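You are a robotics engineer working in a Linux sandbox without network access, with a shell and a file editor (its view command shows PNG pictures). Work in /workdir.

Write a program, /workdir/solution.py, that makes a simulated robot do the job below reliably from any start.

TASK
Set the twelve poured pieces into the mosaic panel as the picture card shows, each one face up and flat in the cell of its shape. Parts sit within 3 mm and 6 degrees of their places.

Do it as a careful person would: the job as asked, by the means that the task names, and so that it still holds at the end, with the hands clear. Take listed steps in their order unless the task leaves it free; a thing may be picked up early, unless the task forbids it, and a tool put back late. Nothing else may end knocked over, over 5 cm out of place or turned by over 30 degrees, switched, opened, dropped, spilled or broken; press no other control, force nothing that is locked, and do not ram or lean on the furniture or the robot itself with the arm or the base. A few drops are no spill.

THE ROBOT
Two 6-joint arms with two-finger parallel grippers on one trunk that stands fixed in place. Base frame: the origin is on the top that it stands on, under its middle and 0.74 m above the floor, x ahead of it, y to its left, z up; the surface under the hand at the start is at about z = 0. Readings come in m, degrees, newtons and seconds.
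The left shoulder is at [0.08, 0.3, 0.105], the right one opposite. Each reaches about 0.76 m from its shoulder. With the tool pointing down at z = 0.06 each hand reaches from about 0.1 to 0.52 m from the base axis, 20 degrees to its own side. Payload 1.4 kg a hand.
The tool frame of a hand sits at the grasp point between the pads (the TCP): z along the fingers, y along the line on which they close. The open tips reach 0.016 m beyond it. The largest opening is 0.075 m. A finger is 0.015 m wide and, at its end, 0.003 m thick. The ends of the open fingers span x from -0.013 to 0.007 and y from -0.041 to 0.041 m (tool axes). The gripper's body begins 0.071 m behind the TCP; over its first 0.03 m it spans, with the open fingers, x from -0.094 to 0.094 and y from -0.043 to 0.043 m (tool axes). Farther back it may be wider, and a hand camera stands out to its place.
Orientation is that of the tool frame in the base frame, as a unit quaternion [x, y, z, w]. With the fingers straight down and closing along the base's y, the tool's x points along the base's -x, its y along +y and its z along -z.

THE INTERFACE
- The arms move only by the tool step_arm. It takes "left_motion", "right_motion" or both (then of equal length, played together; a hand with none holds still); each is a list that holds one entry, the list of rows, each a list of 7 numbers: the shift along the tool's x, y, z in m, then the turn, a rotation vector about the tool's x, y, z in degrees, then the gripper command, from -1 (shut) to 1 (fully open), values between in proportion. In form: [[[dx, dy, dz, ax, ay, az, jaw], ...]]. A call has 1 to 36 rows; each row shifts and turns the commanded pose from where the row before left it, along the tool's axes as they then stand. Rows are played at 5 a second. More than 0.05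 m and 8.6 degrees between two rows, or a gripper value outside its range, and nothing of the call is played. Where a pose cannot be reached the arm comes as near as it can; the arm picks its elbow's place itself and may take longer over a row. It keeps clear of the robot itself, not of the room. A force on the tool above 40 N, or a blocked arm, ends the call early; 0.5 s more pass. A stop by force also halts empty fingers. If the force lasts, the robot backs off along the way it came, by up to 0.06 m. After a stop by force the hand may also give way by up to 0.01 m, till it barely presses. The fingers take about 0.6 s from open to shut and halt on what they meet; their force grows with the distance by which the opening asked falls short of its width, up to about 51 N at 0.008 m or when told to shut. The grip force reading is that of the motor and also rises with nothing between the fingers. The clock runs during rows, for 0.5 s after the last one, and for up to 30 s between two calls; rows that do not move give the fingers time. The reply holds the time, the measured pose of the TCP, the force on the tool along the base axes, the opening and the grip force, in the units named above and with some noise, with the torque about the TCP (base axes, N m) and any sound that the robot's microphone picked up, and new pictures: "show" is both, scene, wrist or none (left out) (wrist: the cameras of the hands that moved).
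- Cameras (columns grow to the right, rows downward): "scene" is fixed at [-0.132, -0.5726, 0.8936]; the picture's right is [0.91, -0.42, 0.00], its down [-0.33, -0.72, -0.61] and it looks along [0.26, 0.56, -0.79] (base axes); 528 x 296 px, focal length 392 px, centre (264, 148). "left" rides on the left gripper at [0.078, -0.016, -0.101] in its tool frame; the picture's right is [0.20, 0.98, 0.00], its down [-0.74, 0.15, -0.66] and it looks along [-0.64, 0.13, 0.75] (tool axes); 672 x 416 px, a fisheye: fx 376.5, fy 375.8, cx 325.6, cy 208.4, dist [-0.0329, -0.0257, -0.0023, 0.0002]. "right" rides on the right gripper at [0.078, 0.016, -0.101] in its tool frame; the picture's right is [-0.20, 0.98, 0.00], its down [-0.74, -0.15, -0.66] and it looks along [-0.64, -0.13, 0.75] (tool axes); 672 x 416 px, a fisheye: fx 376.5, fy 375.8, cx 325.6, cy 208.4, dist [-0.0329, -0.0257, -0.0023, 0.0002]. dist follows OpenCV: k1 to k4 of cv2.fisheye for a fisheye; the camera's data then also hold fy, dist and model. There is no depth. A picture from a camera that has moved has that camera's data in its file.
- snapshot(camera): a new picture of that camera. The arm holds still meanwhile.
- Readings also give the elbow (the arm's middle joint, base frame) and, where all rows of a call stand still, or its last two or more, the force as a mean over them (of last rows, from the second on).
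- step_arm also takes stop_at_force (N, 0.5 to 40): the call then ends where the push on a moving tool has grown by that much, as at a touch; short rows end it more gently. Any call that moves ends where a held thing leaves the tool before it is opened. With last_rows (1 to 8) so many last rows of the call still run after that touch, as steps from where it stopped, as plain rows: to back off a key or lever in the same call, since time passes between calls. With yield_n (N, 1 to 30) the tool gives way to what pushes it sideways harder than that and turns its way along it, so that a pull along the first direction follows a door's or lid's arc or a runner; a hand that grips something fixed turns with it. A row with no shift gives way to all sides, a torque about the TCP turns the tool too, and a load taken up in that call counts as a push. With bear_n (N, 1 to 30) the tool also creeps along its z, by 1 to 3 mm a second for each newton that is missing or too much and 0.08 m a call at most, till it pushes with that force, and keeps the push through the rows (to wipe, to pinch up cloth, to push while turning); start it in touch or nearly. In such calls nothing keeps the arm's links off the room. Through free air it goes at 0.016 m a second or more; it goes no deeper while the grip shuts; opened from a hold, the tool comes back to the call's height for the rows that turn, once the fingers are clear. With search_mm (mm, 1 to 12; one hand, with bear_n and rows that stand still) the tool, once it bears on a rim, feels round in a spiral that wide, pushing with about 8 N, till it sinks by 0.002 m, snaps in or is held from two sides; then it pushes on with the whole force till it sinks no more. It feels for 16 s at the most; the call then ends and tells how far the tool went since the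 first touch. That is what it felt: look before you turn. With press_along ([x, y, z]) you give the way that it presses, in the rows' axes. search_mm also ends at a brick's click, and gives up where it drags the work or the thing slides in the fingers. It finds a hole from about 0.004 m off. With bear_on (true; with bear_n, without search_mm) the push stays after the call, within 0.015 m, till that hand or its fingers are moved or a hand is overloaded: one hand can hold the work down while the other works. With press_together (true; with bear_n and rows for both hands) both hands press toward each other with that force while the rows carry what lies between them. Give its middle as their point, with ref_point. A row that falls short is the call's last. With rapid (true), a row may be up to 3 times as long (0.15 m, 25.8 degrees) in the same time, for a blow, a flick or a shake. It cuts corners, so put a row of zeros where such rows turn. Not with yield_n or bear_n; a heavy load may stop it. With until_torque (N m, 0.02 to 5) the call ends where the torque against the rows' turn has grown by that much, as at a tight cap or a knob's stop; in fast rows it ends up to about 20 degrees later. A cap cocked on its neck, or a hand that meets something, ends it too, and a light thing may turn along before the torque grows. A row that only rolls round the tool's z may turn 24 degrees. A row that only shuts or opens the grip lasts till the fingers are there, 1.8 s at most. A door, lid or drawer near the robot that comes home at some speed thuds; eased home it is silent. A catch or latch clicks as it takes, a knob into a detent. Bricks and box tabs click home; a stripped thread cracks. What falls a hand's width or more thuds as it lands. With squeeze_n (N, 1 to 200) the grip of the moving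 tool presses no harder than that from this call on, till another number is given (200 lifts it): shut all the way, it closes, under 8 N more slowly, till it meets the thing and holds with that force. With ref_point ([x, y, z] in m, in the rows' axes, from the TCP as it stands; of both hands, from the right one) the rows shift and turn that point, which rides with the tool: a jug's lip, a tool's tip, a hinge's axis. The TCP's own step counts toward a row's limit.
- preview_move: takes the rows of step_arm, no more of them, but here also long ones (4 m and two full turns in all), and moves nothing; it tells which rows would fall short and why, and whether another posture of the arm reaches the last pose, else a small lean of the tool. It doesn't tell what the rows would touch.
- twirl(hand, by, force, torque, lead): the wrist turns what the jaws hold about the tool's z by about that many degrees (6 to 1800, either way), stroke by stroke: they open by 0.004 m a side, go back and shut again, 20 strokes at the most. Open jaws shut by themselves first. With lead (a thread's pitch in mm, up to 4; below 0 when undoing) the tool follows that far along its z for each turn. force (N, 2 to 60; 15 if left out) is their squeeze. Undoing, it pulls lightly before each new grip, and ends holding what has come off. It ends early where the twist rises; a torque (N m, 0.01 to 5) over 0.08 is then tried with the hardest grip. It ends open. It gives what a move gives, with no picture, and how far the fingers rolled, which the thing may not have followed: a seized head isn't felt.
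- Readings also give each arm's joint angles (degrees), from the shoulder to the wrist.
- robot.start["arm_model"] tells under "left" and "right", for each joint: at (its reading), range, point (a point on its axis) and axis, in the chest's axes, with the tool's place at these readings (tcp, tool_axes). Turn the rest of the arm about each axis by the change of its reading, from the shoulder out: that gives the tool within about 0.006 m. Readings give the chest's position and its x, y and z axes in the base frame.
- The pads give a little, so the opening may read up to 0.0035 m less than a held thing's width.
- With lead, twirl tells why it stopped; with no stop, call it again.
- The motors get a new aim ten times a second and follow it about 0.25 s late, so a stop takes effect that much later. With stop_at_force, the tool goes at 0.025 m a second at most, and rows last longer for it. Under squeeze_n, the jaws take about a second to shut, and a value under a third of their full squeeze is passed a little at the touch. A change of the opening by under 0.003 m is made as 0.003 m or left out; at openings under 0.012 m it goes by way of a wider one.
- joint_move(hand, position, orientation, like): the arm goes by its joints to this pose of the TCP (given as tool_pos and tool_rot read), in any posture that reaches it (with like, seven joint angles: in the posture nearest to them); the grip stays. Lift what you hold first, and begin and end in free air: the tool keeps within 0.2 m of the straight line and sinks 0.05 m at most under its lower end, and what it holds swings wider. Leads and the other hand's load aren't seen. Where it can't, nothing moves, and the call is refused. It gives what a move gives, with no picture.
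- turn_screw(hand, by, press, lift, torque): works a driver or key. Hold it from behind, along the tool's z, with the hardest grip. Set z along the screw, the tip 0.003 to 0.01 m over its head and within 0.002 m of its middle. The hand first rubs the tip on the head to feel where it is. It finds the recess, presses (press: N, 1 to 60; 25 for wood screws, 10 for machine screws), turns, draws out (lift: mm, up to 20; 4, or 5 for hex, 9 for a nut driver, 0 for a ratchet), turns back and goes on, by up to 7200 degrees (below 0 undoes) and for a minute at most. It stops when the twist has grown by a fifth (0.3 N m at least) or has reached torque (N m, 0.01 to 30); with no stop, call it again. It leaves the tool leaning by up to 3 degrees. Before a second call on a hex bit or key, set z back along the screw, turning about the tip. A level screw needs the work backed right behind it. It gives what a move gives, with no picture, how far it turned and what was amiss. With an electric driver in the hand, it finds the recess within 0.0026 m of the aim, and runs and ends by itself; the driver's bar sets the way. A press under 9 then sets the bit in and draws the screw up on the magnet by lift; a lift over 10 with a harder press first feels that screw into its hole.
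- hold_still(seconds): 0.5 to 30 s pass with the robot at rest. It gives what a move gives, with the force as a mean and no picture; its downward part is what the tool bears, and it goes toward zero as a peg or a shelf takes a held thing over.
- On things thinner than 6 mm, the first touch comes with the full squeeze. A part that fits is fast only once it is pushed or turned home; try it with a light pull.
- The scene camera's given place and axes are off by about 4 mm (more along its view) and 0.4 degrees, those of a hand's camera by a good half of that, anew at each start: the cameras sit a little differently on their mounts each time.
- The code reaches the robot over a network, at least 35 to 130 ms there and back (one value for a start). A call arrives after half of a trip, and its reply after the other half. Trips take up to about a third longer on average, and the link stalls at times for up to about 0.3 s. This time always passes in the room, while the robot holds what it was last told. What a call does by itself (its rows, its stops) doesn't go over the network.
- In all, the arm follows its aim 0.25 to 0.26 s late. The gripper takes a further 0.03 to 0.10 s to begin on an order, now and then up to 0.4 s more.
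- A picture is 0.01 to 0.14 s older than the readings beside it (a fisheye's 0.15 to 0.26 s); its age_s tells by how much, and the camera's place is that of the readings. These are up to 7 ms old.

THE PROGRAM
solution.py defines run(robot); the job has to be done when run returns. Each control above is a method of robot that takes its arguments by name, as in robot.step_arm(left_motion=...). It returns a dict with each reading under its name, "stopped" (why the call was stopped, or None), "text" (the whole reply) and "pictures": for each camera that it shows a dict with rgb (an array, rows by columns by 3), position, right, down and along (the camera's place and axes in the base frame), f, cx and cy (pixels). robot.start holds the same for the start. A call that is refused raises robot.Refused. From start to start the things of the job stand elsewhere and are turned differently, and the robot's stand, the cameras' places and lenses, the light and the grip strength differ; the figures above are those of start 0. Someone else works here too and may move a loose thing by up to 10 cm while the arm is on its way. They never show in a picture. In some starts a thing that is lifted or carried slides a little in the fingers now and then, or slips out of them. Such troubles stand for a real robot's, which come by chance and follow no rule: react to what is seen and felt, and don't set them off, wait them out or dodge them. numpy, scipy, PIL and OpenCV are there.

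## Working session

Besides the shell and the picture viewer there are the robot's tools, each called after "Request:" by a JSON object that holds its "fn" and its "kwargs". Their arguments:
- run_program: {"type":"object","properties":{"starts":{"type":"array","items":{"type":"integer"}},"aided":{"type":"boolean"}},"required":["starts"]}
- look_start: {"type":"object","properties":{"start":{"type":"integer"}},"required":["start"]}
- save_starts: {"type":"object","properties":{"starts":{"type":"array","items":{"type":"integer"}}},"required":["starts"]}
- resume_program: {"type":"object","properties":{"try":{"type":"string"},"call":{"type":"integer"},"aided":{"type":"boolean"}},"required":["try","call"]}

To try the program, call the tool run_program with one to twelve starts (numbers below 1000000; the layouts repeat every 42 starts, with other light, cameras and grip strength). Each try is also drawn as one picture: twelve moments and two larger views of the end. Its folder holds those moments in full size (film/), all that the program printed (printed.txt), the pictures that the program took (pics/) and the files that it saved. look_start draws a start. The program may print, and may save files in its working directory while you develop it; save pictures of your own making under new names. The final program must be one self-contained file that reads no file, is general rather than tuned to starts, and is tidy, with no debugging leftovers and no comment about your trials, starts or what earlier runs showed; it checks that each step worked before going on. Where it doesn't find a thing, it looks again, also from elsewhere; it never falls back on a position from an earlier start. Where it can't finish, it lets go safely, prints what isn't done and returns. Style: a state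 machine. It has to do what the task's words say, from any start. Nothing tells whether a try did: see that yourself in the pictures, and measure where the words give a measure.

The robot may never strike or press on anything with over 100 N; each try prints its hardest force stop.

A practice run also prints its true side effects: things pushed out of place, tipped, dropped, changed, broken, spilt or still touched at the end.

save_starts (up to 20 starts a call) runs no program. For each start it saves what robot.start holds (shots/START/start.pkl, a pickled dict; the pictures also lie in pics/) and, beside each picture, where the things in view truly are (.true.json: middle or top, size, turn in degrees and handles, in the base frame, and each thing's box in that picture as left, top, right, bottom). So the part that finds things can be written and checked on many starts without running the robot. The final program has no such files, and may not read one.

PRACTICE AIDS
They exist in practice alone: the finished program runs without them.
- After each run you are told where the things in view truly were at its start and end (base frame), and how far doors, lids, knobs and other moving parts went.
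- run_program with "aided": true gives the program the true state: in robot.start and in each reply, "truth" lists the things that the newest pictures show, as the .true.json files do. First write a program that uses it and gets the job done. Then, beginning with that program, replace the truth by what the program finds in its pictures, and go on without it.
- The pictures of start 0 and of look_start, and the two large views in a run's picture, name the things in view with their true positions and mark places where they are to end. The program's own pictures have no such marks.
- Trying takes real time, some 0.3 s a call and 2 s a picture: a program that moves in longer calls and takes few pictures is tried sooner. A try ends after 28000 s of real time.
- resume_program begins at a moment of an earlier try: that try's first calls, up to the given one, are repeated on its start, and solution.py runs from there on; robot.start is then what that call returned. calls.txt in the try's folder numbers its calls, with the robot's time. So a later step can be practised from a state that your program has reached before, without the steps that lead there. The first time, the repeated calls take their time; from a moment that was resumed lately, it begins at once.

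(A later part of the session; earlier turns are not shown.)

Request:
{"fn": "run_program", "kwargs": {"starts": [1,3,4,5,6,7,8,9], "aided": true}}

```text
start 1: the program ran to its end; ended at 400 s after 148 calls; force stops 0; side effects: none; picture: runs/013_start1/film.png
truly, at the start (base frame, m): mosaic panel middle [0.307, -0.005, 0.011], turned 168.0 degrees; poured mosaic piece middle [0.492, 0.03, 0.008], turned -148.0 degrees; poured mosaic piece middle [0.58, 0.201, 0.008], turned -29.0 degrees; poured mosaic piece middle [0.405, -0.335, 0.008], turned -27.0 degrees; poured mosaic piece middle [0.096, 0.145, 0.008], turned 55.0 degrees; poured mosaic piece middle [0.436, -0.238, 0.008], turned 53.0 degrees; poured mosaic piece middle [0.351, 0.174, 0.008], turned -179.0 degrees; poured mosaic piece middle [0.448, 0.202, 0.008], turned -113.0 degrees; poured mosaic piece middle [0.376, 0.294, 0.008], turned 16.0 degrees; poured mosaic piece middle [0.49, -0.153, 0.008], turned 72.0 degrees; poured mosaic piece middle [0.311, -0.187, 0.008], turned 52.0 degrees; poured mosaic piece middle [0.248, 0.217, 0.008], turned 121.0 degrees; poured mosaic piece middle [0.479, -0.458, 0.008], turned 176.0 degrees; grooved mold wall middle [0.38, -0.52, 0.02], turned -180.0 degrees; paint bottle middle [0.64, 0.31, 0.093], turned -100.0 degrees; paint bottle middle [0.67, 0.39, 0.093], turned -80.0 degrees
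truly, at the end (base frame, m): mosaic panel middle [0.307, -0.005, 0.011], turned 168.0 degrees; poured mosaic piece middle [0.391, 0.026, 0.022], turned 168.0 degrees; poured mosaic piece middle [0.345, 0.032, 0.022], turned 168.0 degrees; poured mosaic piece middle [0.298, 0.051, 0.022], turned 168.0 degrees; poured mosaic piece middle [0.246, 0.053, 0.022], turned 169.0 degrees; poured mosaic piece middle [0.377, -0.024, 0.022], turned 168.0 degrees; poured mosaic piece middle [0.324, -0.015, 0.022], turned 168.0 degrees; poured mosaic piece middle [0.282, 0.009, 0.022], turned 167.0 degrees; poured mosaic piece middle [0.233, -0.001, 0.022], turned 168.0 degrees; poured mosaic piece middle [0.374, -0.071, 0.022], turned 168.0 degrees; poured mosaic piece middle [0.329, -0.061, 0.022], turned 168.0 degrees; poured mosaic piece middle [0.277, -0.045, 0.022], turned 167.0 degrees; poured mosaic piece middle [0.228, -0.043, 0.022], turned 168.0 degrees; grooved mold wall middle [0.38, -0.52, 0.02], turned -180.0 degrees; grooved mold wall middle [0.38, -0.595, 0.02], turned -180.0 degrees; round mold core middle [0.47, -0.74, 0.009], turned -90.0 degrees
All twelve pieces are set.
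{'survey': 1, 'choose': 19, 'reach': 14, 'grip': 13, 'carry': 12, 'insert': 12, 'inspect': 12, 'search': 1, 'check': 1, 'finish': 1} cpu 37 MB 235
[]

start 3: the program ran to its end; ended at 407 s after 176 calls; force stops 0; side effects: none; picture: runs/013_start3/film.png
truly, at the start (base frame, m): mosaic panel middle [0.33, 0.024, 0.011], turned -92.0 degrees; poured mosaic piece middle [0.475, 0.134, 0.008], turned 150.0 degrees; poured mosaic piece middle [0.323, 0.196, 0.008], turned -91.0 degrees; poured mosaic piece middle [0.27, -0.271, 0.008], turned 40.0 degrees; poured mosaic piece middle [0.512, 0.395, 0.008], turned -71.0 degrees; poured mosaic piece middle [0.419, -0.209, 0.008], turned 137.0 degrees; poured mosaic piece middle [0.384, 0.324, 0.008], turned -59.0 degrees; poured mosaic piece middle [0.153, 0.282, 0.008], turned -69.0 degrees; poured mosaic piece middle [0.139, 0.049, 0.008], turned 104.0 degrees; poured mosaic piece middle [0.487, 0.043, 0.008], turned -137.0 degrees; poured mosaic piece middle [0.111, -0.069, 0.008], turned -163.0 degrees; poured mosaic piece middle [0.541, 0.304, 0.008], turned 55.0 degrees; poured mosaic piece middle [0.489, -0.092, 0.008], turned 145.0 degrees; grooved mold wall middle [0.38, -0.42, 0.02], turned -180.0 degrees; grooved mold wall middle [0.38, -0.495, 0.02], turned -180.0 degrees; paint bottle middle [0.64, 0.41, 0.093], turned -100.0 degrees
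truly, at the end (base frame, m): mosaic panel middle [0.33, 0.024, 0.011], turned -92.0 degrees; poured mosaic piece middle [0.284, 0.1, 0.022], turned -92.0 degrees; poured mosaic piece middle [0.285, 0.056, 0.022], turned -92.0 degrees; poured mosaic piece middle [0.277, 0.006, 0.022], turned -92.0 degrees; poured mosaic piece middle [0.283, -0.046, 0.022], turned -92.0 degrees; poured mosaic piece middle [0.336, 0.096, 0.022], turned -92.0 degrees; poured mosaic piece middle [0.337, 0.042, 0.022], turned -91.0 degrees; poured mosaic piece middle [0.153, 0.282, 0.008], turned -69.0 degrees; poured mosaic piece middle [0.337, -0.05, 0.022], turned -92.0 degrees; poured mosaic piece middle [0.383, 0.101, 0.022], turned -91.0 degrees; poured mosaic piece middle [0.379, 0.056, 0.022], turned -92.0 degrees; poured mosaic piece middle [0.375, 0.001, 0.022], turned -92.0 degrees; poured mosaic piece middle [0.38, -0.047, 0.022], turned -92.0 degrees; grooved mold wall middle [0.38, -0.42, 0.02], turned -180.0 degrees; grooved mold wall middle [0.38, -0.495, 0.02], turned -180.0 degrees; mold base plate middle [0.34, -0.72, 0.038], turned -90.0 degrees
Not done: pieces [6] are not seen flat in their cells.
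{'survey': 1, 'choose': 24, 'reach': 15, 'grip': 14, 'carry': 11, 'insert': 11, 'inspect': 11, 'recover': 4, 'check': 1, 'finish': 1} cpu 44 MB 235
['36   interrupted: stopped in row 9 (left hand): the held thing left th', '88   interrupted: stopped in row 8 (left hand): the held thing left th', '121   interrupted: stopped in row 9 (right hand): the held thing left ', '171   interrupted: stopped in row 14 (left hand): the arm was blocked ']

start 4: the program ran to its end; ended at 31 s after 14 calls; force stops 0; side effects: none; picture: runs/013_start4/film.png
truly, at the start (base frame, m): mosaic panel middle [0.287, 0.05, 0.011], turned -86.0 degrees; poured mosaic piece middle [0.436, 0.08, 0.008], turned -166.0 degrees; poured mosaic piece middle [0.522, 0.374, 0.008], turned -153.0 degrees; poured mosaic piece middle [0.236, -0.255, 0.008], turned -151.0 degrees; poured mosaic piece middle [0.125, 0.089, 0.008], turned 31.0 degrees; poured mosaic piece middle [0.119, -0.18, 0.008], turned -152.0 degrees; poured mosaic piece middle [0.394, 0.287, 0.008], turned -161.0 degrees; poured mosaic piece middle [0.273, 0.261, 0.008], turned -164.0 degrees; poured mosaic piece middle [0.441, -0.142, 0.008], turned 147.0 degrees; poured mosaic piece middle [0.271, -0.174, 0.008], turned 81.0 degrees; poured mosaic piece middle [0.257, 0.386, 0.008], turned 26.0 degrees; poured mosaic piece middle [0.119, -0.031, 0.008], turned -52.0 degrees; grooved mold wall middle [0.33, -0.37, 0.02], turned -180.0 degrees; grooved mold wall middle [0.33, -0.445, 0.02], turned -180.0 degrees; paint bottle middle [0.59, 0.46, 0.093], turned -100.0 degrees; picture card middle [0.584, 0.09, 0.133], turned -90.0 degrees
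truly, at the end (base frame, m): mosaic panel middle [0.287, 0.05, 0.011], turned -86.0 degrees; poured mosaic piece middle [0.436, 0.08, 0.008], turned -166.0 degrees; poured mosaic piece middle [0.522, 0.374, 0.008], turned -153.0 degrees; poured mosaic piece middle [0.236, -0.255, 0.008], turned -151.0 degrees; poured mosaic piece middle [0.125, 0.089, 0.008], turned 31.0 degrees; poured mosaic piece middle [0.119, -0.18, 0.008], turned -152.0 degrees; poured mosaic piece middle [0.188, 0.228, 0.008], turned -81.0 degrees; poured mosaic piece middle [0.394, 0.287, 0.008], turned -161.0 degrees; poured mosaic piece middle [0.273, 0.261, 0.008], turned -164.0 degrees; poured mosaic piece middle [0.441, -0.142, 0.008], turned 147.0 degrees; poured mosaic piece middle [0.271, -0.174, 0.008], turned 81.0 degrees; poured mosaic piece middle [0.257, 0.386, 0.008], turned 26.0 degrees; poured mosaic piece middle [0.119, -0.031, 0.008], turned -52.0 degrees; grooved mold wall middle [0.33, -0.37, 0.02], turned -180.0 degrees; grooved mold wall middle [0.33, -0.445, 0.02], turned -180.0 degrees; round mold core middle [0.42, -0.59, 0.009], turned -90.0 degrees
Traceback (most recent call last):
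  File "solution.py", line 1790, in run
    plain_run(r)
    ~~~~~~~~~^^^
  File "solution.py", line 1717, in run
    Job(robot).run()
    ~~~~~~~~~~~~~~^^
  File "solution.py", line 1349, in run
    state = state()
  File "solution.py", line 1465, in search
    for side, joints in self.outlooks([self.belief.place(thing) for thing in self.world.missing()]):
                        ~~~~~~~~~~~~~^^^^^^^^^^^^^^^^^^^^^^^^^^^^^^^^^^^^^^^^^^^^^^^^^^^^^^^^^^^^^^
  File "solution.py", line 1418, in outlooks
    return sorted(postures, key=worth, reverse=True)
  File "solution.py", line 1416, in worth
    view = self.sample_views[side]
           ~~~~~~~~~~~~~~~~~^^^^^^
KeyError: 1

{'survey': 1, 'recover': 1, 'search': 1} cpu 3 MB 181
['11   interrupted: out of reach']

start 5: the program ran to its end; ended at 399 s after 158 calls; force stops 0; side effects: none; picture: runs/013_start5/film.png
truly, at the start (base frame, m): mosaic panel middle [0.332, 0.038, 0.011], turned 88.0 degrees; poured mosaic piece middle [0.477, -0.243, 0.008], turned -3.0 degrees; poured mosaic piece middle [0.483, 0.068, 0.008], turned -114.0 degrees; poured mosaic piece middle [0.342, -0.262, 0.008], turned 80.0 degrees; poured mosaic piece middle [0.172, 0.144, 0.008], turned 0.0 degrees; poured mosaic piece middle [0.166, -0.133, 0.008], turned 85.0 degrees; poured mosaic piece middle [0.316, 0.367, 0.008], turned 6.0 degrees; poured mosaic piece middle [0.406, 0.211, 0.008], turned -65.0 degrees; poured mosaic piece middle [0.588, 0.284, 0.008], turned -72.0 degrees; poured mosaic piece middle [0.491, -0.337, 0.008], turned 48.0 degrees; poured mosaic piece middle [0.364, -0.166, 0.008], turned -33.0 degrees; poured mosaic piece middle [0.496, 0.313, 0.008], turned 33.0 degrees;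 poured mosaic piece middle [0.169, 0.049, 0.008], turned 116.0 degrees; grooved mold wall middle [0.38, -0.42, 0.02], turned -180.0 degrees; grooved mold wall middle [0.38, -0.495, 0.02], turned -180.0 degrees; paint bottle middle [0.64, 0.41, 0.093], turned -100.0 degrees
truly, at the end (base frame, m): mosaic panel middle [0.332, 0.038, 0.011], turned 88.0 degrees; poured mosaic piece middle [0.379, -0.039, 0.022], turned 88.0 degrees; poured mosaic piece middle [0.375, 0.006, 0.022], turned 88.0 degrees; poured mosaic piece middle [0.385, 0.056, 0.022], turned 88.0 degrees; poured mosaic piece middle [0.379, 0.108, 0.022], turned 88.0 degrees; poured mosaic piece middle [0.326, -0.035, 0.022], turned 88.0 degrees; poured mosaic piece middle [0.326, 0.02, 0.022], turned 88.0 degrees; poured mosaic piece middle [0.342, 0.066, 0.022], turned 87.0 degrees; poured mosaic piece middle [0.323, 0.112, 0.022], turned 88.0 degrees; poured mosaic piece middle [0.278, -0.04, 0.022], turned 88.0 degrees; poured mosaic piece middle [0.282, 0.007, 0.022], turned 88.0 degrees; poured mosaic piece middle [0.287, 0.061, 0.022], turned 88.0 degrees; poured mosaic piece middle [0.282, 0.109, 0.022], turned 88.0 degrees; grooved mold wall middle [0.38, -0.42, 0.02], turned -180.0 degrees; grooved mold wall middle [0.38, -0.495, 0.02], turned -180.0 degrees; mold base plate middle [0.34, -0.72, 0.038], turned -90.0 degrees
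All twelve pieces are set.
{'survey': 1, 'choose': 15, 'reach': 14, 'grip': 14, 'carry': 12, 'insert': 12, 'inspect': 12, 'check': 1, 'finish': 1} cpu 38 MB 235
[]

start 6: the program ran to its end; ended at 412 s after 160 calls; force stops 0; side effects: none; picture: runs/013_start6/film.png
truly, at the start (base frame, m): mosaic panel middle [0.334, 0.045, 0.011], turned -90.0 degrees; poured mosaic piece middle [0.477, 0.107, 0.008], turned 129.0 degrees; poured mosaic piece middle [0.395, 0.238, 0.008], turned 169.0 degrees; poured mosaic piece middle [0.375, -0.26, 0.008], turned -149.0 degrees; poured mosaic piece middle [0.249, 0.369, 0.008], turned -77.0 degrees; poured mosaic piece middle [0.138, 0.034, 0.008], turned 57.0 degrees; poured mosaic piece middle [0.229, 0.257, 0.008], turned -155.0 degrees; poured mosaic piece middle [0.413, 0.454, 0.008], turned -169.0 degrees; poured mosaic piece middle [0.173, 0.144, 0.008], turned 52.0 degrees; poured mosaic piece middle [0.256, -0.168, 0.008], turned 73.0 degrees; poured mosaic piece middle [0.179, -0.245, 0.008], turned -75.0 degrees; poured mosaic piece middle [0.424, 0.341, 0.008], turned -147.0 degrees; poured mosaic piece middle [0.435, -0.127, 0.008], turned 50.0 degrees; grooved mold wall middle [0.38, -0.42, 0.02], turned -180.0 degrees; grooved mold wall middle [0.38, -0.495, 0.02], turned -180.0 degrees; paint bottle middle [0.64, 0.41, 0.093], turned -100.0 degrees
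truly, at the end (base frame, m): mosaic panel middle [0.334, 0.045, 0.011], turned -90.0 degrees; poured mosaic piece middle [0.286, 0.121, 0.022], turned -91.0 degrees; poured mosaic piece middle [0.29, 0.076, 0.022], turned -90.0 degrees; poured mosaic piece middle [0.282, 0.026, 0.022], turned -91.0 degrees; poured mosaic piece middle [0.29, -0.026, 0.022], turned -90.0 degrees; poured mosaic piece middle [0.339, 0.117, 0.022], turned -90.0 degrees; poured mosaic piece middle [0.341, 0.063, 0.022], turned -90.0 degrees; poured mosaic piece middle [0.325, 0.018, 0.022], turned -91.0 degrees; poured mosaic piece middle [0.344, -0.029, 0.022], turned -91.0 degrees; poured mosaic piece middle [0.385, 0.124, 0.022], turned -91.0 degrees; poured mosaic piece middle [0.383, 0.078, 0.022], turned -91.0 degrees; poured mosaic piece middle [0.38, 0.024, 0.022], turned -90.0 degrees; poured mosaic piece middle [0.386, -0.024, 0.022], turned -92.0 degrees; grooved mold wall middle [0.38, -0.42, 0.02], turned -180.0 degrees; grooved mold wall middle [0.38, -0.495, 0.02], turned -180.0 degrees; mold base plate middle [0.34, -0.72, 0.038], turned -90.0 degrees
All twelve pieces are set.
{'survey': 1, 'choose': 16, 'reach': 14, 'grip': 14, 'carry': 12, 'insert': 12, 'inspect': 12, 'check': 1, 'finish': 1} cpu 38 MB 235
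[]

start 7: the program did not end by itself; ended at 21938 s after 8039 calls; force stops 0; side effects: none; picture: runs/013_start7/film.png
truly, at the start (base frame, m): mosaic panel middle [0.35, 0.09, 0.011], turned -90.0 degrees; poured mosaic piece middle [0.405, -0.089, 0.008], turned 30.0 degrees; poured mosaic piece middle [0.344, 0.366, 0.008], turned -83.0 degrees; poured mosaic piece middle [0.254, -0.232, 0.008], turned -104.0 degrees; poured mosaic piece middle [0.411, 0.266, 0.008], turned 7.0 degrees; poured mosaic piece middle [0.283, -0.13, 0.008], turned -152.0 degrees; poured mosaic piece middle [0.141, 0.119, 0.008], turned -51.0 degrees; poured mosaic piece middle [0.273, 0.503, 0.008], turned -131.0 degrees; poured mosaic piece middle [0.169, 0.369, 0.008], turned -78.0 degrees; poured mosaic piece middle [0.601, -0.203, 0.008], turned 52.0 degrees; poured mosaic piece middle [0.174, 0.009, 0.008], turned -1.0 degrees; poured mosaic piece middle [0.263, 0.26, 0.008], turned -13.0 degrees; poured mosaic piece middle [0.48, -0.161, 0.008], turned -78.0 degrees; grooved mold wall middle [0.38, -0.37, 0.02], turned -180.0 degrees; grooved mold wall middle [0.38, -0.445, 0.02], turned -180.0 degrees; picture card middle [0.59, 0.128, 0.133], turned -88.0 degrees
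truly, at the end (base frame, m): mosaic panel middle [0.35, 0.09, 0.011], turned -90.0 degrees; poured mosaic piece middle [0.405, -0.089, 0.008], turned 30.0 degrees; poured mosaic piece middle [0.305, 0.121, 0.022], turned -90.0 degrees; poured mosaic piece middle [0.297, 0.069, 0.022], turned -91.0 degrees; poured mosaic piece middle [0.306, 0.019, 0.022], turned -90.0 degrees; poured mosaic piece middle [0.353, 0.162, 0.022], turned -89.0 degrees; poured mosaic piece middle [0.356, 0.107, 0.022], turned -90.0 degrees; poured mosaic piece middle [0.34, 0.062, 0.022], turned -90.0 degrees; poured mosaic piece middle [0.169, 0.369, 0.008], turned -78.0 degrees; poured mosaic piece middle [0.601, -0.203, 0.008], turned 52.0 degrees; poured mosaic piece middle [0.399, 0.123, 0.022], turned -90.0 degrees; poured mosaic piece middle [0.395, 0.069, 0.022], turned -90.0 degrees; poured mosaic piece middle [0.463, -0.045, 0.008], turned -113.0 degrees; picture card middle [0.59, 0.128, 0.133], turned -88.0 degrees; grooved mold wall middle [0.38, -0.37, 0.02], turned -180.0 degrees; paint bottle middle [0.64, 0.46, 0.093], turned -100.0 degrees

start 8: the program ran to its end; ended at 435 s after 173 calls; force stops 0; side effects: none; picture: runs/013_start8/film.png
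truly, at the start (base frame, m): mosaic panel middle [0.317, 0.005, 0.011], turned -15.0 degrees; poured mosaic piece middle [0.298, -0.359, 0.008], turned 106.0 degrees; poured mosaic piece middle [0.595, 0.222, 0.008], turned 65.0 degrees; poured mosaic piece middle [0.488, -0.45, 0.008], turned -163.0 degrees; poured mosaic piece middle [0.37, 0.329, 0.008], turned -15.0 degrees; poured mosaic piece middle [0.193, -0.155, 0.008], turned 80.0 degrees; poured mosaic piece middle [0.463, 0.325, 0.008], turned -77.0 degrees; poured mosaic piece middle [0.396, 0.186, 0.008], turned -157.0 degrees; poured mosaic piece middle [0.316, -0.271, 0.008], turned -107.0 degrees; poured mosaic piece middle [0.279, -0.183, 0.008], turned 117.0 degrees; poured mosaic piece middle [0.249, 0.17, 0.008], turned -1.0 degrees; poured mosaic piece middle [0.395, -0.175, 0.008], turned -152.0 degrees; grooved mold wall middle [0.38, -0.52, 0.02], turned -180.0 degrees; paint bottle middle [0.64, 0.31, 0.093], turned -100.0 degrees; paint bottle middle [0.67, 0.39, 0.093], turned -80.0 degrees; picture card middle [0.599, -0.081, 0.133], turned -92.0 degrees
truly, at the end (base frame, m): mosaic panel middle [0.317, 0.005, 0.011], turned -15.0 degrees; poured mosaic piece middle [0.233, -0.025, 0.022], turned -15.0 degrees; poured mosaic piece middle [0.277, -0.032, 0.022], turned -15.0 degrees; poured mosaic piece middle [0.322, -0.052, 0.022], turned -14.0 degrees; poured mosaic piece middle [0.375, -0.056, 0.022], turned -15.0 degrees; poured mosaic piece middle [0.248, 0.025, 0.022], turned -14.0 degrees; poured mosaic piece middle [0.301, 0.014, 0.022], turned -14.0 degrees; poured mosaic piece middle [0.342, -0.012, 0.022], turned -15.0 degrees; poured mosaic piece middle [0.39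, -0.004, 0.022], turned -15.0 degrees; poured mosaic piece middle [0.253, 0.073, 0.022], turned -14.0 degrees; poured mosaic piece middle [0.297, 0.06, 0.022], turned -15.0 degrees; poured mosaic piece middle [0.35, 0.043, 0.022], turned -15.0 degrees; poured mosaic piece middle [0.397, 0.037, 0.022], turned -15.0 degrees; grooved mold wall middle [0.38, -0.52, 0.02], turned -180.0 degrees; grooved mold wall middle [0.38, -0.595, 0.02], turned -180.0 degrees; round mold core middle [0.47, -0.74, 0.009], turned -90.0 degrees
All twelve pieces are set.
{'survey': 1, 'choose': 17, 'reach': 13, 'grip': 13, 'carry': 12, 'insert': 12, 'inspect': 12, 'check': 1, 'finish': 1} cpu 40 MB 235
[]

start 9: the program ran to its end; ended at 414 s after 163 calls; force stops 0; side effects: none; picture: runs/013_start9/film.png
truly, at the start (base frame, m): mosaic panel middle [0.359, -0.017, 0.011], turned -2.0 degrees; poured mosaic piece middle [0.314, -0.215, 0.008], turned 155.0 degrees; poured mosaic piece middle [0.38, 0.16, 0.008], turned 176.0 degrees; poured mosaic piece middle [0.279, -0.385, 0.008], turned 51.0 degrees; poured mosaic piece middle [0.272, 0.147, 0.008], turned 129.0 degrees; poured mosaic piece middle [0.383, -0.292, 0.008], turned -88.0 degrees; poured mosaic piece middle [0.458, 0.278, 0.008], turned -8.0 degrees; poured mosaic piece middle [0.462, 0.154, 0.008], turned 176.0 degrees; poured mosaic piece middle [0.073, 0.104, 0.008], turned 143.0 degrees; poured mosaic piece middle [0.626, -0.338, 0.008], turned -26.0 degrees; poured mosaic piece middle [0.151, -0.189, 0.008], turned -109.0 degrees; poured mosaic piece middle [0.296, 0.264, 0.008], turned -133.0 degrees; poured mosaic piece middle [0.431, -0.169, 0.008], turned -73.0 degrees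; paint bottle middle [0.64, 0.31, 0.093], turned -100.0 degrees; grooved mold wall middle [0.38, -0.52, 0.02], turned -180.0 degrees; paint bottle middle [0.67, 0.39, 0.093], turned -80.0 degrees
truly, at the end (base frame, m): mosaic panel middle [0.359, -0.017, 0.011], turned -2.0 degrees; poured mosaic piece middle [0.282, -0.063, 0.022], turned -2.0 degrees; poured mosaic piece middle [0.327, -0.06, 0.022], turned -2.0 degrees; poured mosaic piece middle [0.377, -0.07, 0.022], turned -2.0 degrees; poured mosaic piece middle [0.429, -0.065, 0.022], turned -2.0 degrees; poured mosaic piece middle [0.287, -0.012, 0.022], turned -2.0 degrees; poured mosaic piece middle [0.341, -0.011, 0.022], turned -2.0 degrees; poured mosaic piece middle [0.387, -0.028, 0.022], turned -2.0 degrees; poured mosaic piece middle [0.434, -0.01, 0.022], turned -2.0 degrees; poured mosaic piece middle [0.281, 0.036, 0.022], turned -2.0 degrees; poured mosaic piece middle [0.328, 0.033, 0.022], turned -2.0 degrees; poured mosaic piece middle [0.382, 0.027, 0.022], turned -2.0 degrees; poured mosaic piece middle [0.431, 0.032, 0.022], turned -2.0 degrees; grooved mold wall middle [0.38, -0.52, 0.02], turned -180.0 degrees; grooved mold wall middle [0.38, -0.595, 0.02], turned -180.0 degrees; round mold core middle [0.47, -0.74, 0.009], turned -90.0 degrees
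All twelve pieces are set.
{'survey': 1, 'choose': 15, 'reach': 14, 'grip': 14, 'carry': 12, 'insert': 12, 'inspect': 12, 'check': 1, 'finish': 1} cpu 37 MB 232
[]
```

```bash
cd /workdir; df -h . | tail -1; du -sh runs/* | tail -20; wc -l src/*; ls dev
```

```text
/dev/vda        252G  4.1G   78G   5% /
50M	runs/007_start2
56M	runs/008_start21
50M	runs/008_start6
29M	runs/009_start15
53M	runs/009_start2
7.3M	runs/010_start15
54M	runs/011_start0
62M	runs/011_start15
61M	runs/011_start2
41M	runs/011_start37
6.1M	runs/012_start0
6.5M	runs/012_start15
55M	runs/013_start1
55M	runs/013_start3
9.4M	runs/013_start4
60M	runs/013_start5
59M	runs/013_start6
1.7G	runs/013_start7
65M	runs/013_start8
54M	runs/013_start9
  182 src/a_geometry.py
  127 src/b_model.py
  155 src/c_vision.py
  131 src/d_arm.py
  101 src/e_belief.py
  136 src/e_spot.py
  280 src/f_world.py
  198 src/g_plan.py
  407 src/h_job.py
 1717 total
build.py
cam.py
common.py
cover.py
ctl.py
e1.py
e2.py
e3.py
e4.py
e5.py
e6.py
ed.py
fing.py
fit2.py
fitpanel.py
hue.py
hues.txt
k0.py
kin.py
layouts.py
lib.py
mounts.pkl
pan.py
panel.pkl
panel2.pkl
pc.pkl
pc.py
rec.py
sheet.py
show.py
t.py
tex.pkl
```

```bash
cd /workdir; cat src/a_geometry.py src/b_model.py src/c_vision.py
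```

```text
"""Sets the twelve poured pieces into the mosaic panel.

The hand cameras find the panel, the card and the pieces. Each piece is taken by its upper
rim, steered over its cell by sight, let in and looked at again. Lengths are in metres and
angles in radians unless a name says otherwise; poses are 4 x 4 matrices.
"""
import collections
import functools
import itertools

import cv2
import numpy as np
from scipy.spatial import ConvexHull
from scipy.spatial.transform import Rotation

cv2.setNumThreads(1)
MM = 0.001
DEG = np.pi / 180


# ---------------------------------------------------------------- poses

def turn(vector):
    return cv2.Rodrigues(np.asarray(vector, float))[0]


def turn_vector(matrix):
    return Rotation.from_matrix(matrix).as_rotvec()


def about_x(a):
    return np.array([[1, 0, 0], [0, np.cos(a), -np.sin(a)], [0, np.sin(a), np.cos(a)]])


def about_y(a):
    return np.array([[np.cos(a), 0, np.sin(a)], [0, 1, 0], [-np.sin(a), 0, np.cos(a)]])


def about_z(a):
    return np.array([[np.cos(a), -np.sin(a), 0], [np.sin(a), np.cos(a), 0], [0, 0, 1]])


def pose(rotation=np.eye(3), position=(0, 0, 0)):
    result = np.eye(4)
    result[:3, :3], result[:3, 3] = rotation, position
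    return result


def shift(x=0.0, y=0.0, z=0.0):
    return pose(position=(x, y, z))


def lying(x, y, yaw, z=0.0):
    """The pose of a thing that lies level."""
    return pose(about_z(yaw), (x, y, z))


def inverse(p):
    return pose(p[:3, :3].T, -p[:3, :3].T @ p[:3, 3])


def moved(p, points):
    return points @ p[:3, :3].T + p[:3, 3]


def nudged(p, step):
    """A pose after a step (shift, then rotation vector) along its own axes."""
    return p @ pose(turn(step[3:]), step[:3])


def step_between(a, b):
    d = inverse(a) @ b
    return np.r_[d[:3, 3], turn_vector(d[:3, :3])]


def yaw_of(p):
    return np.arctan2(p[1, 0] - p[0, 1], p[0, 0] + p[1, 1])


def tilt_of(p):
    return np.arccos(np.clip(p[2, 2], -1, 1))


def levelled(p, z=0.0):
    return lying(p[0, 3], p[1, 3], yaw_of(p), z)


def length(vectors):
    return np.linalg.norm(vectors, axis=-1)


def unit(vectors):
    return vectors / (length(vectors)[..., None] + 1e-12)


def at_height(points, z):
    return np.concatenate([points, np.full(points.shape[:-1] + (1,), z)], axis=-1)


def lattice(xs, ys):
    return np.stack(np.meshgrid(xs, ys, indexing="ij"), -1)


def spread(a, b, gap, trim=0.0):
    """Evenly spaced points from a to b, leaving out a length at either end."""
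    span = length(b - a)
    count = max(1, int((span - 2 * trim) / gap) + 1)
    part = np.linspace(trim, span - trim, count) / span if count > 1 else np.array([0.5])
    return a + (b - a) * part[:, None]


class Polygon:
    """A convex outline with its corners listed anticlockwise; side i starts at corner i."""

    def __init__(self, corners):
        self.corners = np.array(corners, float)
        self.ends = np.roll(self.corners, -1, axis=0)
        along = unit(self.ends - self.corners)
        self.normals = np.c_[along[:, 1], -along[:, 0]]
        self.offsets = (self.normals * self.corners).sum(1)

    def outside(self, points):
        """How far points lie beyond the outline; below zero within it."""
        return (points[..., :2] @ self.normals.T - self.offsets).max(-1)

    def inset(self, by):
        pairs = [[i - 1, i] for i in range(len(self.corners))]
        return Polygon([np.linalg.solve(self.normals[p], self.offsets[p] - by) for p in pairs])

    def middle(self):
        weights = self.corners[:, 0] * self.ends[:, 1] - self.corners[:, 1] * self.ends[:, 0]
        return weights @ (self.corners + self.ends) / (3 * weights.sum())

    def rim(self, gap):
        return np.concatenate([spread(a, b, gap) for a, b in zip(self.corners, self.ends)])


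def rectangle(x, y):
    return Polygon([(-x, -y), (x, -y), (x, y), (-x, y)])


class Solid:
    """A convex body: its faces, and points along its edges for finding it in a picture."""

    def __init__(self, corners, gap=1.5 * MM, trim=1.5 * MM, shortest=4 * MM):
        self.corners = np.array(corners, float)
        hull = ConvexHull(self.corners)
        self.planes = np.unique(hull.equations.round(7), axis=0)
        rows = []
        for face, plane, others in zip(hull.simplices, hull.equations, hull.neighbors):
            for k in range(3):
                left, right = plane[:3], hull.equations[others[k], :3]
                a, b = self.corners[np.delete(face, k)]
                if left @ right < 0.999 and length(b - a) > shortest:
                    along = unit(np.cross(left, right))
                    rows += [(p, along, left, right) for p in spread(a, b, gap, trim)]
        self.edges = np.array(rows).reshape(-1, 4, 3)

    def outside(self, points):
        return (points @ self.planes[:, :3].T + self.planes[:, 3]).max(-1)

    def hides(self, eye, points, margin=0.0):
        """Which points lie in or behind the body for an eye; all in the body's frame."""
        start = self.planes[:, :3] @ eye + self.planes[:, 3] - margin
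        rate = (points - eye) @ self.planes[:, :3].T + 1e-12
        crossing = -start / rate
        enters = np.where(rate < 0, crossing, 0).max(1).clip(0)
        return enters < np.where(rate > 0, crossing, 1).min(1).clip(max=1)


def prism(outline, low, high, bevel=0.0):
    """The corners of an upright prism, its upper edge bevelled."""
    levels = [at_height(outline.corners, low), at_height(outline.corners, high - bevel)]
    return np.concatenate(levels + ([at_height(outline.inset(bevel).corners, high)] if bevel else []))


def contour(edges, eye):
    """The edge points, with their directions, that make up a body's outline for an eye."""
    sight = eye - edges[:, 0]
    keep = ((sight * edges[:, 2]).sum(1) > 0) & ((sight * edges[:, 3]).sum(1) <= 0)
    return edges[keep, :2]


# ---------------------------------------------------------------- the things of the job

# Where the panel's ribs meet, in mm from its middle, and the junctions round each cell.
JUNCTIONS = dict(
    A=(-100, -75), B=(-49.4, -75), C=(-13.1, -75), D=(53, -75), E=(100, -75), F=(100, -19.3),
    G=(100, 41.35), H=(100, 75), I=(38, 75), J=(-3.2, 75), K=(-57.7, 75), L=(-100, 75),
    M=(-100, 25.8), N=(-100, -22.8), a=(-62.1, 34.15), b=(-46.1, 22.2), c=(-44.8, -14.1),
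    d=(-60.85, -28), e=(-8.6, 36), f=(10.2, 15.7), g=(46.7, 19.1), h=(52.5, 29.4),
    i=(59.7, -14.1), j=(42.8, -37.65), k=(0.25, -30.8), l=(-3.7, -24.05))
CELL_RIMS = "ABdN BCklcd CDjk DEFij NdcbaM clfeb lkjigf iFGhg MaKL abeJK efghIJ hGHI".split()

# The picture on the card, row by row from the top: a letter for the hue of each 5 mm
# square, in steps of 15 degrees from a (pink) over f (yellow) and q (blue) to u (violet).
PICTURE = """
    ttuutrqqpoooooomkiijjjkiggffffgffeeeeeee ttuutrrqpoooooomkiijjjkiggffffgfeeeeeeee
    ttuusqrqoooooonljiijjjkjggfgfgffeeeeeeee tuutsqqqonoooonljiikjjkjggfgfffeeeeeeeee
    uuutsqqqonoooonlkjikkjjkhggggfeeeeeeeeee uuutrqqqonooooomlkjjjkjkigggffeeeeeeeedd
    uuutrqqqpnoooooomlkjjjjjjgggggeeeeeeeedd uuutrqqqpoooooooonmlkjjjkhggggeeeeeeedcc
    uuutsqrqponoooooooonnljjjigggfeeeeeedccc uuttsqqqrpnoooooooooonkjjjggggeeeeeedccc
    uutttrqqqqqonooooooooomjjjggggeeeeeecccc tttttsqqqqqpoonnoooooonjjjggffeeeeedcccc
    tttttsqqqqqqqppppoonoonkjkggggeeeeedcccc qrstttrqqrqqqrqqqppnoonkjkgggfeeeedccccc
    qqqrssrqqqrqqqqrrqpooomjjjgggfeeeedccccc qqqqqqqqqqqrqrqqrqooonljjhgffeeeeedccccc
    qqqqqqqqqqqrqqqqqooolllkigggfeeeedcccccc oopqqqqqqqrqqqqpoooojjkjgggffeeeedcccccc
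    ooooopqqqqppoppooomljjkggggfeeeedccccccb oooooooopooppponnmkkjhggggfeeeedccccccba
    ooonnooooopppolklkkjhggggfeeeeedcccccbaa oonooooopoonnmjjkmigffffffeeeedcccccbbaa
    ooooonmmmmmmlkkkihggffffeeeeeecccccbbaaa noonmmljkmllllligggffffeeeeeedcccccbaaaa
    ooomklllmlmmkihhgggggfeeeeeeedccccbaaaaa oonkjllllkljihhggggffeeeeeedcccccbbaaaaa
    oomkikklmkjhggggggffeeeeeeecccccbbaaaabb onljjjjkkiggggggggfeeeeeeeecccdcbaaaaaba
    omkijjjkjhggggggggeeeeeeeedcccccbbaaabaa nmjijijkiggffggggfeeeeeeedcccccbbbaaabaa
""".split()
HUES = np.array([[ord(letter) - ord("a") for letter in row] for row in PICTURE]) * 15 * DEG

THICKNESS = 16 * MM
BEVEL = 1.2 * MM
INSET = 1.95 * MM
FLOOR = 14 * MM
RIB_TOP = 21 * MM
RIB_SECTION = np.array([(1.28, 14), (1.0, 20.65), (0.75, 20.95)]) * MM
BOARD = rectangle(111.8 * MM, 86.8 * MM)
BOARD_SOLID = Solid([*prism(BOARD, 2.4 * MM, FLOOR, 1.2 * MM), *at_height(BOARD.inset(1.8 * MM).corners, 0)],
                    gap=4 * MM, trim=4 * MM, shortest=0.05)
RIB_FIELD = rectangle(101 * MM, 76 * MM)
RIB_FIELD_SOLID = Solid(prism(RIB_FIELD, FLOOR, RIB_TOP), shortest=1)


def hue_at(points):
    """The picture's hue, as a unit vector, at points of the panel."""
    row = np.clip((75 * MM - points[..., 1]) / (5 * MM), 0, 29).astype(int)
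    column = np.clip((100 * MM + points[..., 0]) / (5 * MM), 0, 39).astype(int)
    return np.stack([np.cos(HUES[row, column]), np.sin(HUES[row, column])], -1)


def rib_solid(a, b):
    across = unit(np.array([b[1] - a[1], a[0] - b[0]]))
    corners = [(*(end + side * half * across), z) for end in (a, b) for side in (-1, 1) for half, z in RIB_SECTION]
    return Solid(corners, gap=3 * MM, trim=4 * MM, shortest=10 * MM)


RIBS = [[np.array(JUNCTIONS[name]) * MM for name in ends]
        for ends in sorted({min(rim[i - 1], rim[i]) + max(rim[i - 1], rim[i])
                            for rim in CELL_RIMS for i in range(len(rim))})]
RIB_EDGES = np.concatenate([rib_solid(a, b).edges for a, b in RIBS])


class Shape:
    """One piece. Its frame has the panel's axes and lies under its middle."""

    def __init__(self, rim):
        self.cell = Polygon([np.array(JUNCTIONS[name]) * MM for name in rim])
        middle = self.cell.inset(INSET).middle()
        self.seat = shift(*middle, FLOOR)
        self.outline = Polygon(self.cell.inset(INSET).corners - middle)
        self.solid = Solid(prism(self.outline, 0, THICKNESS, BEVEL))
        self.lid = Solid([*at_height(self.outline.corners, THICKNESS - BEVEL),
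                          *at_height(self.outline.inset(BEVEL).corners, THICKNESS)], gap=2.5 * MM)
        self.core = Solid(prism(self.outline.inset(0.5 * MM), 0, THICKNESS - 0.6 * MM, BEVEL), shortest=1)

    def hues(self, points):
        return hue_at(points[..., :2] + self.seat[:2, 3])

    def misfit(self, place):
        """How far the piece, at a pose on the panel, stands over its seat: sideways, and its highest corner."""
        corners = moved(inverse(self.seat) @ place, at_height(self.outline.corners, 0))
        return self.outline.outside(corners).max(), corners[:, 2].max()

    def is_seated(self, place):
        sideways, height = self.misfit(place)
        return sideways < 2.2 * MM and height < 3.5 * MM


SHAPES = [Shape(rim) for rim in CELL_RIMS]

# The card leans back from its foot; its frame has x along the foot and y away from the robot.
CARD_SCALE = 1.45
CARD_PICTURE = pose(about_x(63 * DEG)) @ shift(y=0.132)
CARD = Solid([(x, y, z) for x in (-0.21, 0.21) for y, z in ((0, 0), (0.135, 0.265), (0.193, 0))], shortest=1)
BOTTLE_RADIUS, BOTTLE_HEIGHT = 0.027, 0.186


# ---------------------------------------------------------------- the hand

OPEN = 75 * MM
TIP = 16 * MM
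# A finger's cross-sections from the tip upward: z, x from, x to, thickness (mm, tool axes).
FINGER = np.array([(16, -7.2, 5.3, 3.2), (-12.3, -28.5, 6.2, 7.6), (-44, -55, 6.5, 20.4),
                   (-62, -70, 7, 23)]) * MM


def hand_solids(opening):
    """The parts of the hand that its camera sees, in the tool's frame."""
    parts = [[(x, side * (opening / 2 + y), z) for z, *span, thick in FINGER[k:k + 2]
              for x in span for y in (0, thick)] for side in (-1, 1) for k in range(3)]
    wide = max(opening / 2 + 0.024, 0.045)
    parts.append(list(itertools.product((-0.096, 0.006), (-wide, wide), (-0.09, -0.067))))
    return [Solid(corners, shortest=1) for corners in parts]


def finger_contour(opening):
    """Points and directions along the outline of both fingers, as the camera sees it."""
    (z0, back, front, end), (z1, back1, front1, knee), (z2, _, front2, root) = FINGER[:3]
    chain = np.array([(back1, 0.5 * MM, z1), (back, 0.5 * MM, z0), (front, 0.5 * MM, z0),
                      (front, end, z0), (front1, knee, z1), (front2, root, z2)]) + (0, opening / 2, 0)
    return np.array([(point, side * unit(a - b)) for side in (-1, 1)
                     for a, b in zip(chain[:-1] * (1, side, 1), chain[1:] * (1, side, 1))
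                     for point in spread(a, b, 0.5 * MM if length(a - b) < 5 * MM else 2 * MM, 0.7 * MM)])



# ---------------------------------------------------------------- pictures

OPPONENTS = np.array([[0.71, -0.71, 0], [0.41, 0.41, -0.82], [0.35, 0.35, 0.35]], np.float32)
VIVID, DARK, GOLD, LIT = range(4)
SLOP = np.array([1.2, 1.2, 1.2, 1.8])


def sample(image, uv):
    """An image's values at any array of pixel positions."""
    flat = uv.reshape(-1, 2).astype(np.float32)
    grid = np.pad(flat, ((0, 512 - len(flat) % 512), (0, 0))).reshape(-1, 512, 2)
    values = cv2.remap(image, grid, None, cv2.INTER_LINEAR, borderMode=cv2.BORDER_REPLICATE)
    return values.reshape(-1, *image.shape[2:])[:len(flat)].reshape(uv.shape[:-1] + image.shape[2:])


def ramp(value, low, high):
    return np.clip((value - low) / (high - low), 0, 1)


def doubt_of(sideways, height, tilt, yaw):
    """The covariance of a pose from standard deviations in mm and degrees."""
    return np.diag(np.square([sideways * MM, sideways * MM, height * MM, tilt * DEG, tilt * DEG, yaw * DEG]))


class View:
    """An arm's newest picture and the cues drawn from its colours; points are in the tool's frame."""

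    def __init__(self, arm):
        picture = arm.picture
        self.arm, self.side, self.joints, self.opening = arm, arm.side, arm.joints, arm.opening
        self.hand = hand_solids(arm.opening)
        self.focal = np.array([picture["f"], picture["fy"]])
        self.centre = np.array([picture["cx"], picture["cy"]])
        self.lens = [*picture["dist"][::-1], 1]
        rgb = cv2.GaussianBlur(np.asarray(picture["rgb"], np.float32), (0, 0), 0.6)
        self.size = np.array(rgb.shape[1::-1])
        self.colour = rgb @ OPPONENTS.T
        red, green, blue = cv2.split(np.log(rgb + 10))
        warm, yellow = red - green, (red + green) / 2 - blue
        vivid = ramp(np.hypot(warm - 0.12, yellow - yellow.clip(-0.1, 0.42)), 0.13, 0.42)
        gold = ramp(yellow - np.abs(warm - 0.2).clip(0.2) + 0.2, 0.25, 0.8)
        bright = np.maximum(np.maximum(red, green), blue)
        self.cues = cv2.merge([vivid, -1.5 * bright, gold, vivid + 0.8 * bright])
        bare = ((vivid < 0.1) & (yellow > 0.18) & (bright > np.percentile(bright, 40)))
        usual = np.median(bright[bare]) if bare.any() else np.median(bright)
        white = ramp(-np.hypot(warm, yellow), -0.22, -0.12) * ramp(bright - usual, -0.3, 0.05)
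        self.tones = (255 * cv2.merge([vivid, ramp(usual - bright, 0.3, 0.55), white])).astype(np.uint8)

    def eye(self, frame=np.eye(4)):
        return (inverse(frame) @ self.arm.camera)[:3, 3]

    def looks_down_on(self, frame):
        return self.eye(frame)[2] > 0.35 * length(self.eye(frame))

    def pixels(self, points):
        points = moved(inverse(self.arm.camera), points)
        radius = np.hypot(points[..., 0], points[..., 1]) + 1e-12
        angle = np.arctan2(radius, points[..., 2])
        bent = np.where(angle < 1.2, angle * np.polyval(self.lens, angle ** 2), 10)
        return points[..., :2] * (bent / radius)[..., None] * self.focal + self.centre

    def frames(self, uv, border=4):
        return ((uv > border) & (uv < self.size - 1 - border)).all(-1) & (
            length((uv - self.centre) / self.focal) < 0.92)

    def shows(self, points, bodies=()):
        """Which points are in the picture, hidden neither by the hand nor by (solid, pose) bodies."""
        shown = self.frames(self.pixels(points))
        for solid in self.hand:
            shown[shown] = ~solid.hides(self.eye(), points[shown], 1.5 * MM)
        for solid, frame in bodies:
            shown[shown] = ~solid.hides(self.eye(frame), moved(inverse(frame), points[shown]), 0.4 * MM)
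        return shown

    def hues(self, points):
        """The hue at points as a vector, as long as the colour is vivid."""
        uv = self.pixels(points)
        return unit(sample(self.colour, uv)[..., :2]) * sample(self.tones, uv)[..., :1] / 255

    def tones_at(self, points):
        """How vivid, how dark and how white points look, each from 0 to 1."""
        return np.moveaxis(sample(self.tones, self.pixels(points)), -1, 0) / np.float32(255)

    def grain(self):
        tint = self.colour[..., :2] / (self.colour[..., 2:] + 20)
        return cv2.GaussianBlur(tint, (0, 0), 0.8) - cv2.GaussianBlur(tint, (0, 0), 3)

    def pattern(self, points):
        """The fine marbling at a list of points, whatever the light, as one unit vector."""
        return unit(sample(self.grain, self.pixels(points)).reshape(*points.shape[:-2], -1))

    def edges_near(self, uv, normals, cue, reach):
        """Offsets and strengths of the three best edges along each normal, the cue falling."""
        side = int(np.clip(reach, 4, 8))
        steps = np.arange(-2 * reach - side, 2 * reach + side + 1) / 2
        across = np.c_[normals[:, 1], -normals[:, 0]][:, None]
        line = uv[:, None] + normals[:, None] * steps[:, None]
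        lines = np.stack([line - 1.2 * across, line, line + 1.2 * across])
        colour = sample(self.colour, lines).mean(0)
        sums = sample(self.cues, lines).mean(0)[np.arange(len(uv)), :, cue].cumsum(1)
        at = np.arange(side, len(steps) - side)
        fall = (sums[:, at - 1] - sums[:, at - side] - sums[:, at + side] + sums[:, at + 1]) / (side - 1)
        before, here, after = (length(colour[:, at + k + 2] - colour[:, at + k - 2]) for k in (-1, 0, 1))
        strength = (here > before) * (here >= after) * ramp(here, 3, 15) * (1 + here / 200)
        strength *= (0.35 if reach <= 2 else 0.03) + ramp(fall, 0.03, 0.4)
        offsets = steps[at] + 0.25 * (after - before) / np.maximum(2 * here - before - after, 1e-6)
        best = np.argsort(-strength, axis=1)[:, :3]
        return np.take_along_axis(offsets, best, 1).clip(-reach, reach), np.take_along_axis(strength, best, 1)


class Fit:
    """A body's pose, got by drawing its outline onto the picture's edges.

    outline(pose) gives the visible edge points with their directions, and the cue of each.
    The guess is trusted as far as its covariance, doubt, says. Edges are sought within the
    given reaches in pixels, one round each. support is the share of points that found one.
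    """

    def __init__(self, view, outline, guess, doubt, reaches, start=None):
        self.pose, self.support, self.count = guess if start is None else start, 0.0, 0
        self.information = np.zeros((6, 6))
        prior = np.linalg.inv(doubt)
        for reach in reaches:
            edges, cue = outline(self.pose)
            points, along, self.count = edges[:, 0], edges[:, 1], len(edges)
            if self.count < 12:
                self.support = 0.0
                return
            uv, *beside = view.pixels(moved(self.pose, points + np.eye(4, 3, -1)[:, None] * 1e-5))
            slopes = (np.stack(beside, 1) - uv[:, None]) / 1e-5
            tangents = unit((slopes * along[..., None]).sum(1))
            normals = np.c_[-tangents[:, 1], tangents[:, 0]]
            rates = (slopes * normals[:, None]).sum(2)
            jacobian = np.c_[rates, np.cross(points, rates)]
            offsets, strengths = view.edges_near(uv, normals, cue, reach)
            pull = prior @ step_between(guess, self.pose)
            step = np.zeros(6)
            for width in np.geomspace(reach / 2, max(0.5, reach / 6), 7):
                weights = strengths * np.exp(-0.5 * ((offsets - (jacobian @ step)[:, None]) / width) ** 2)
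                weights /= weights.sum(1, keepdims=True) + 0.15
                noise = (2.5 * width) ** 2
                self.information = jacobian.T @ (jacobian * weights.sum(1)[:, None]) / noise
                step = np.linalg.solve(self.information + prior, jacobian.T @ (weights * offsets).sum(1) / noise - pull)
            self.pose = nudged(self.pose, step)
            agrees = (strengths * (np.abs(offsets - (jacobian @ step)[:, None]) < SLOP[cue, None])).max(1) > 0.3
            self.support = agrees.mean()
            self.agrees, self.points = agrees, points  #D

    def merit(self):
        """The support, marked down where little of the body was in sight."""
        return self.support * min(1, self.count / 40)
```

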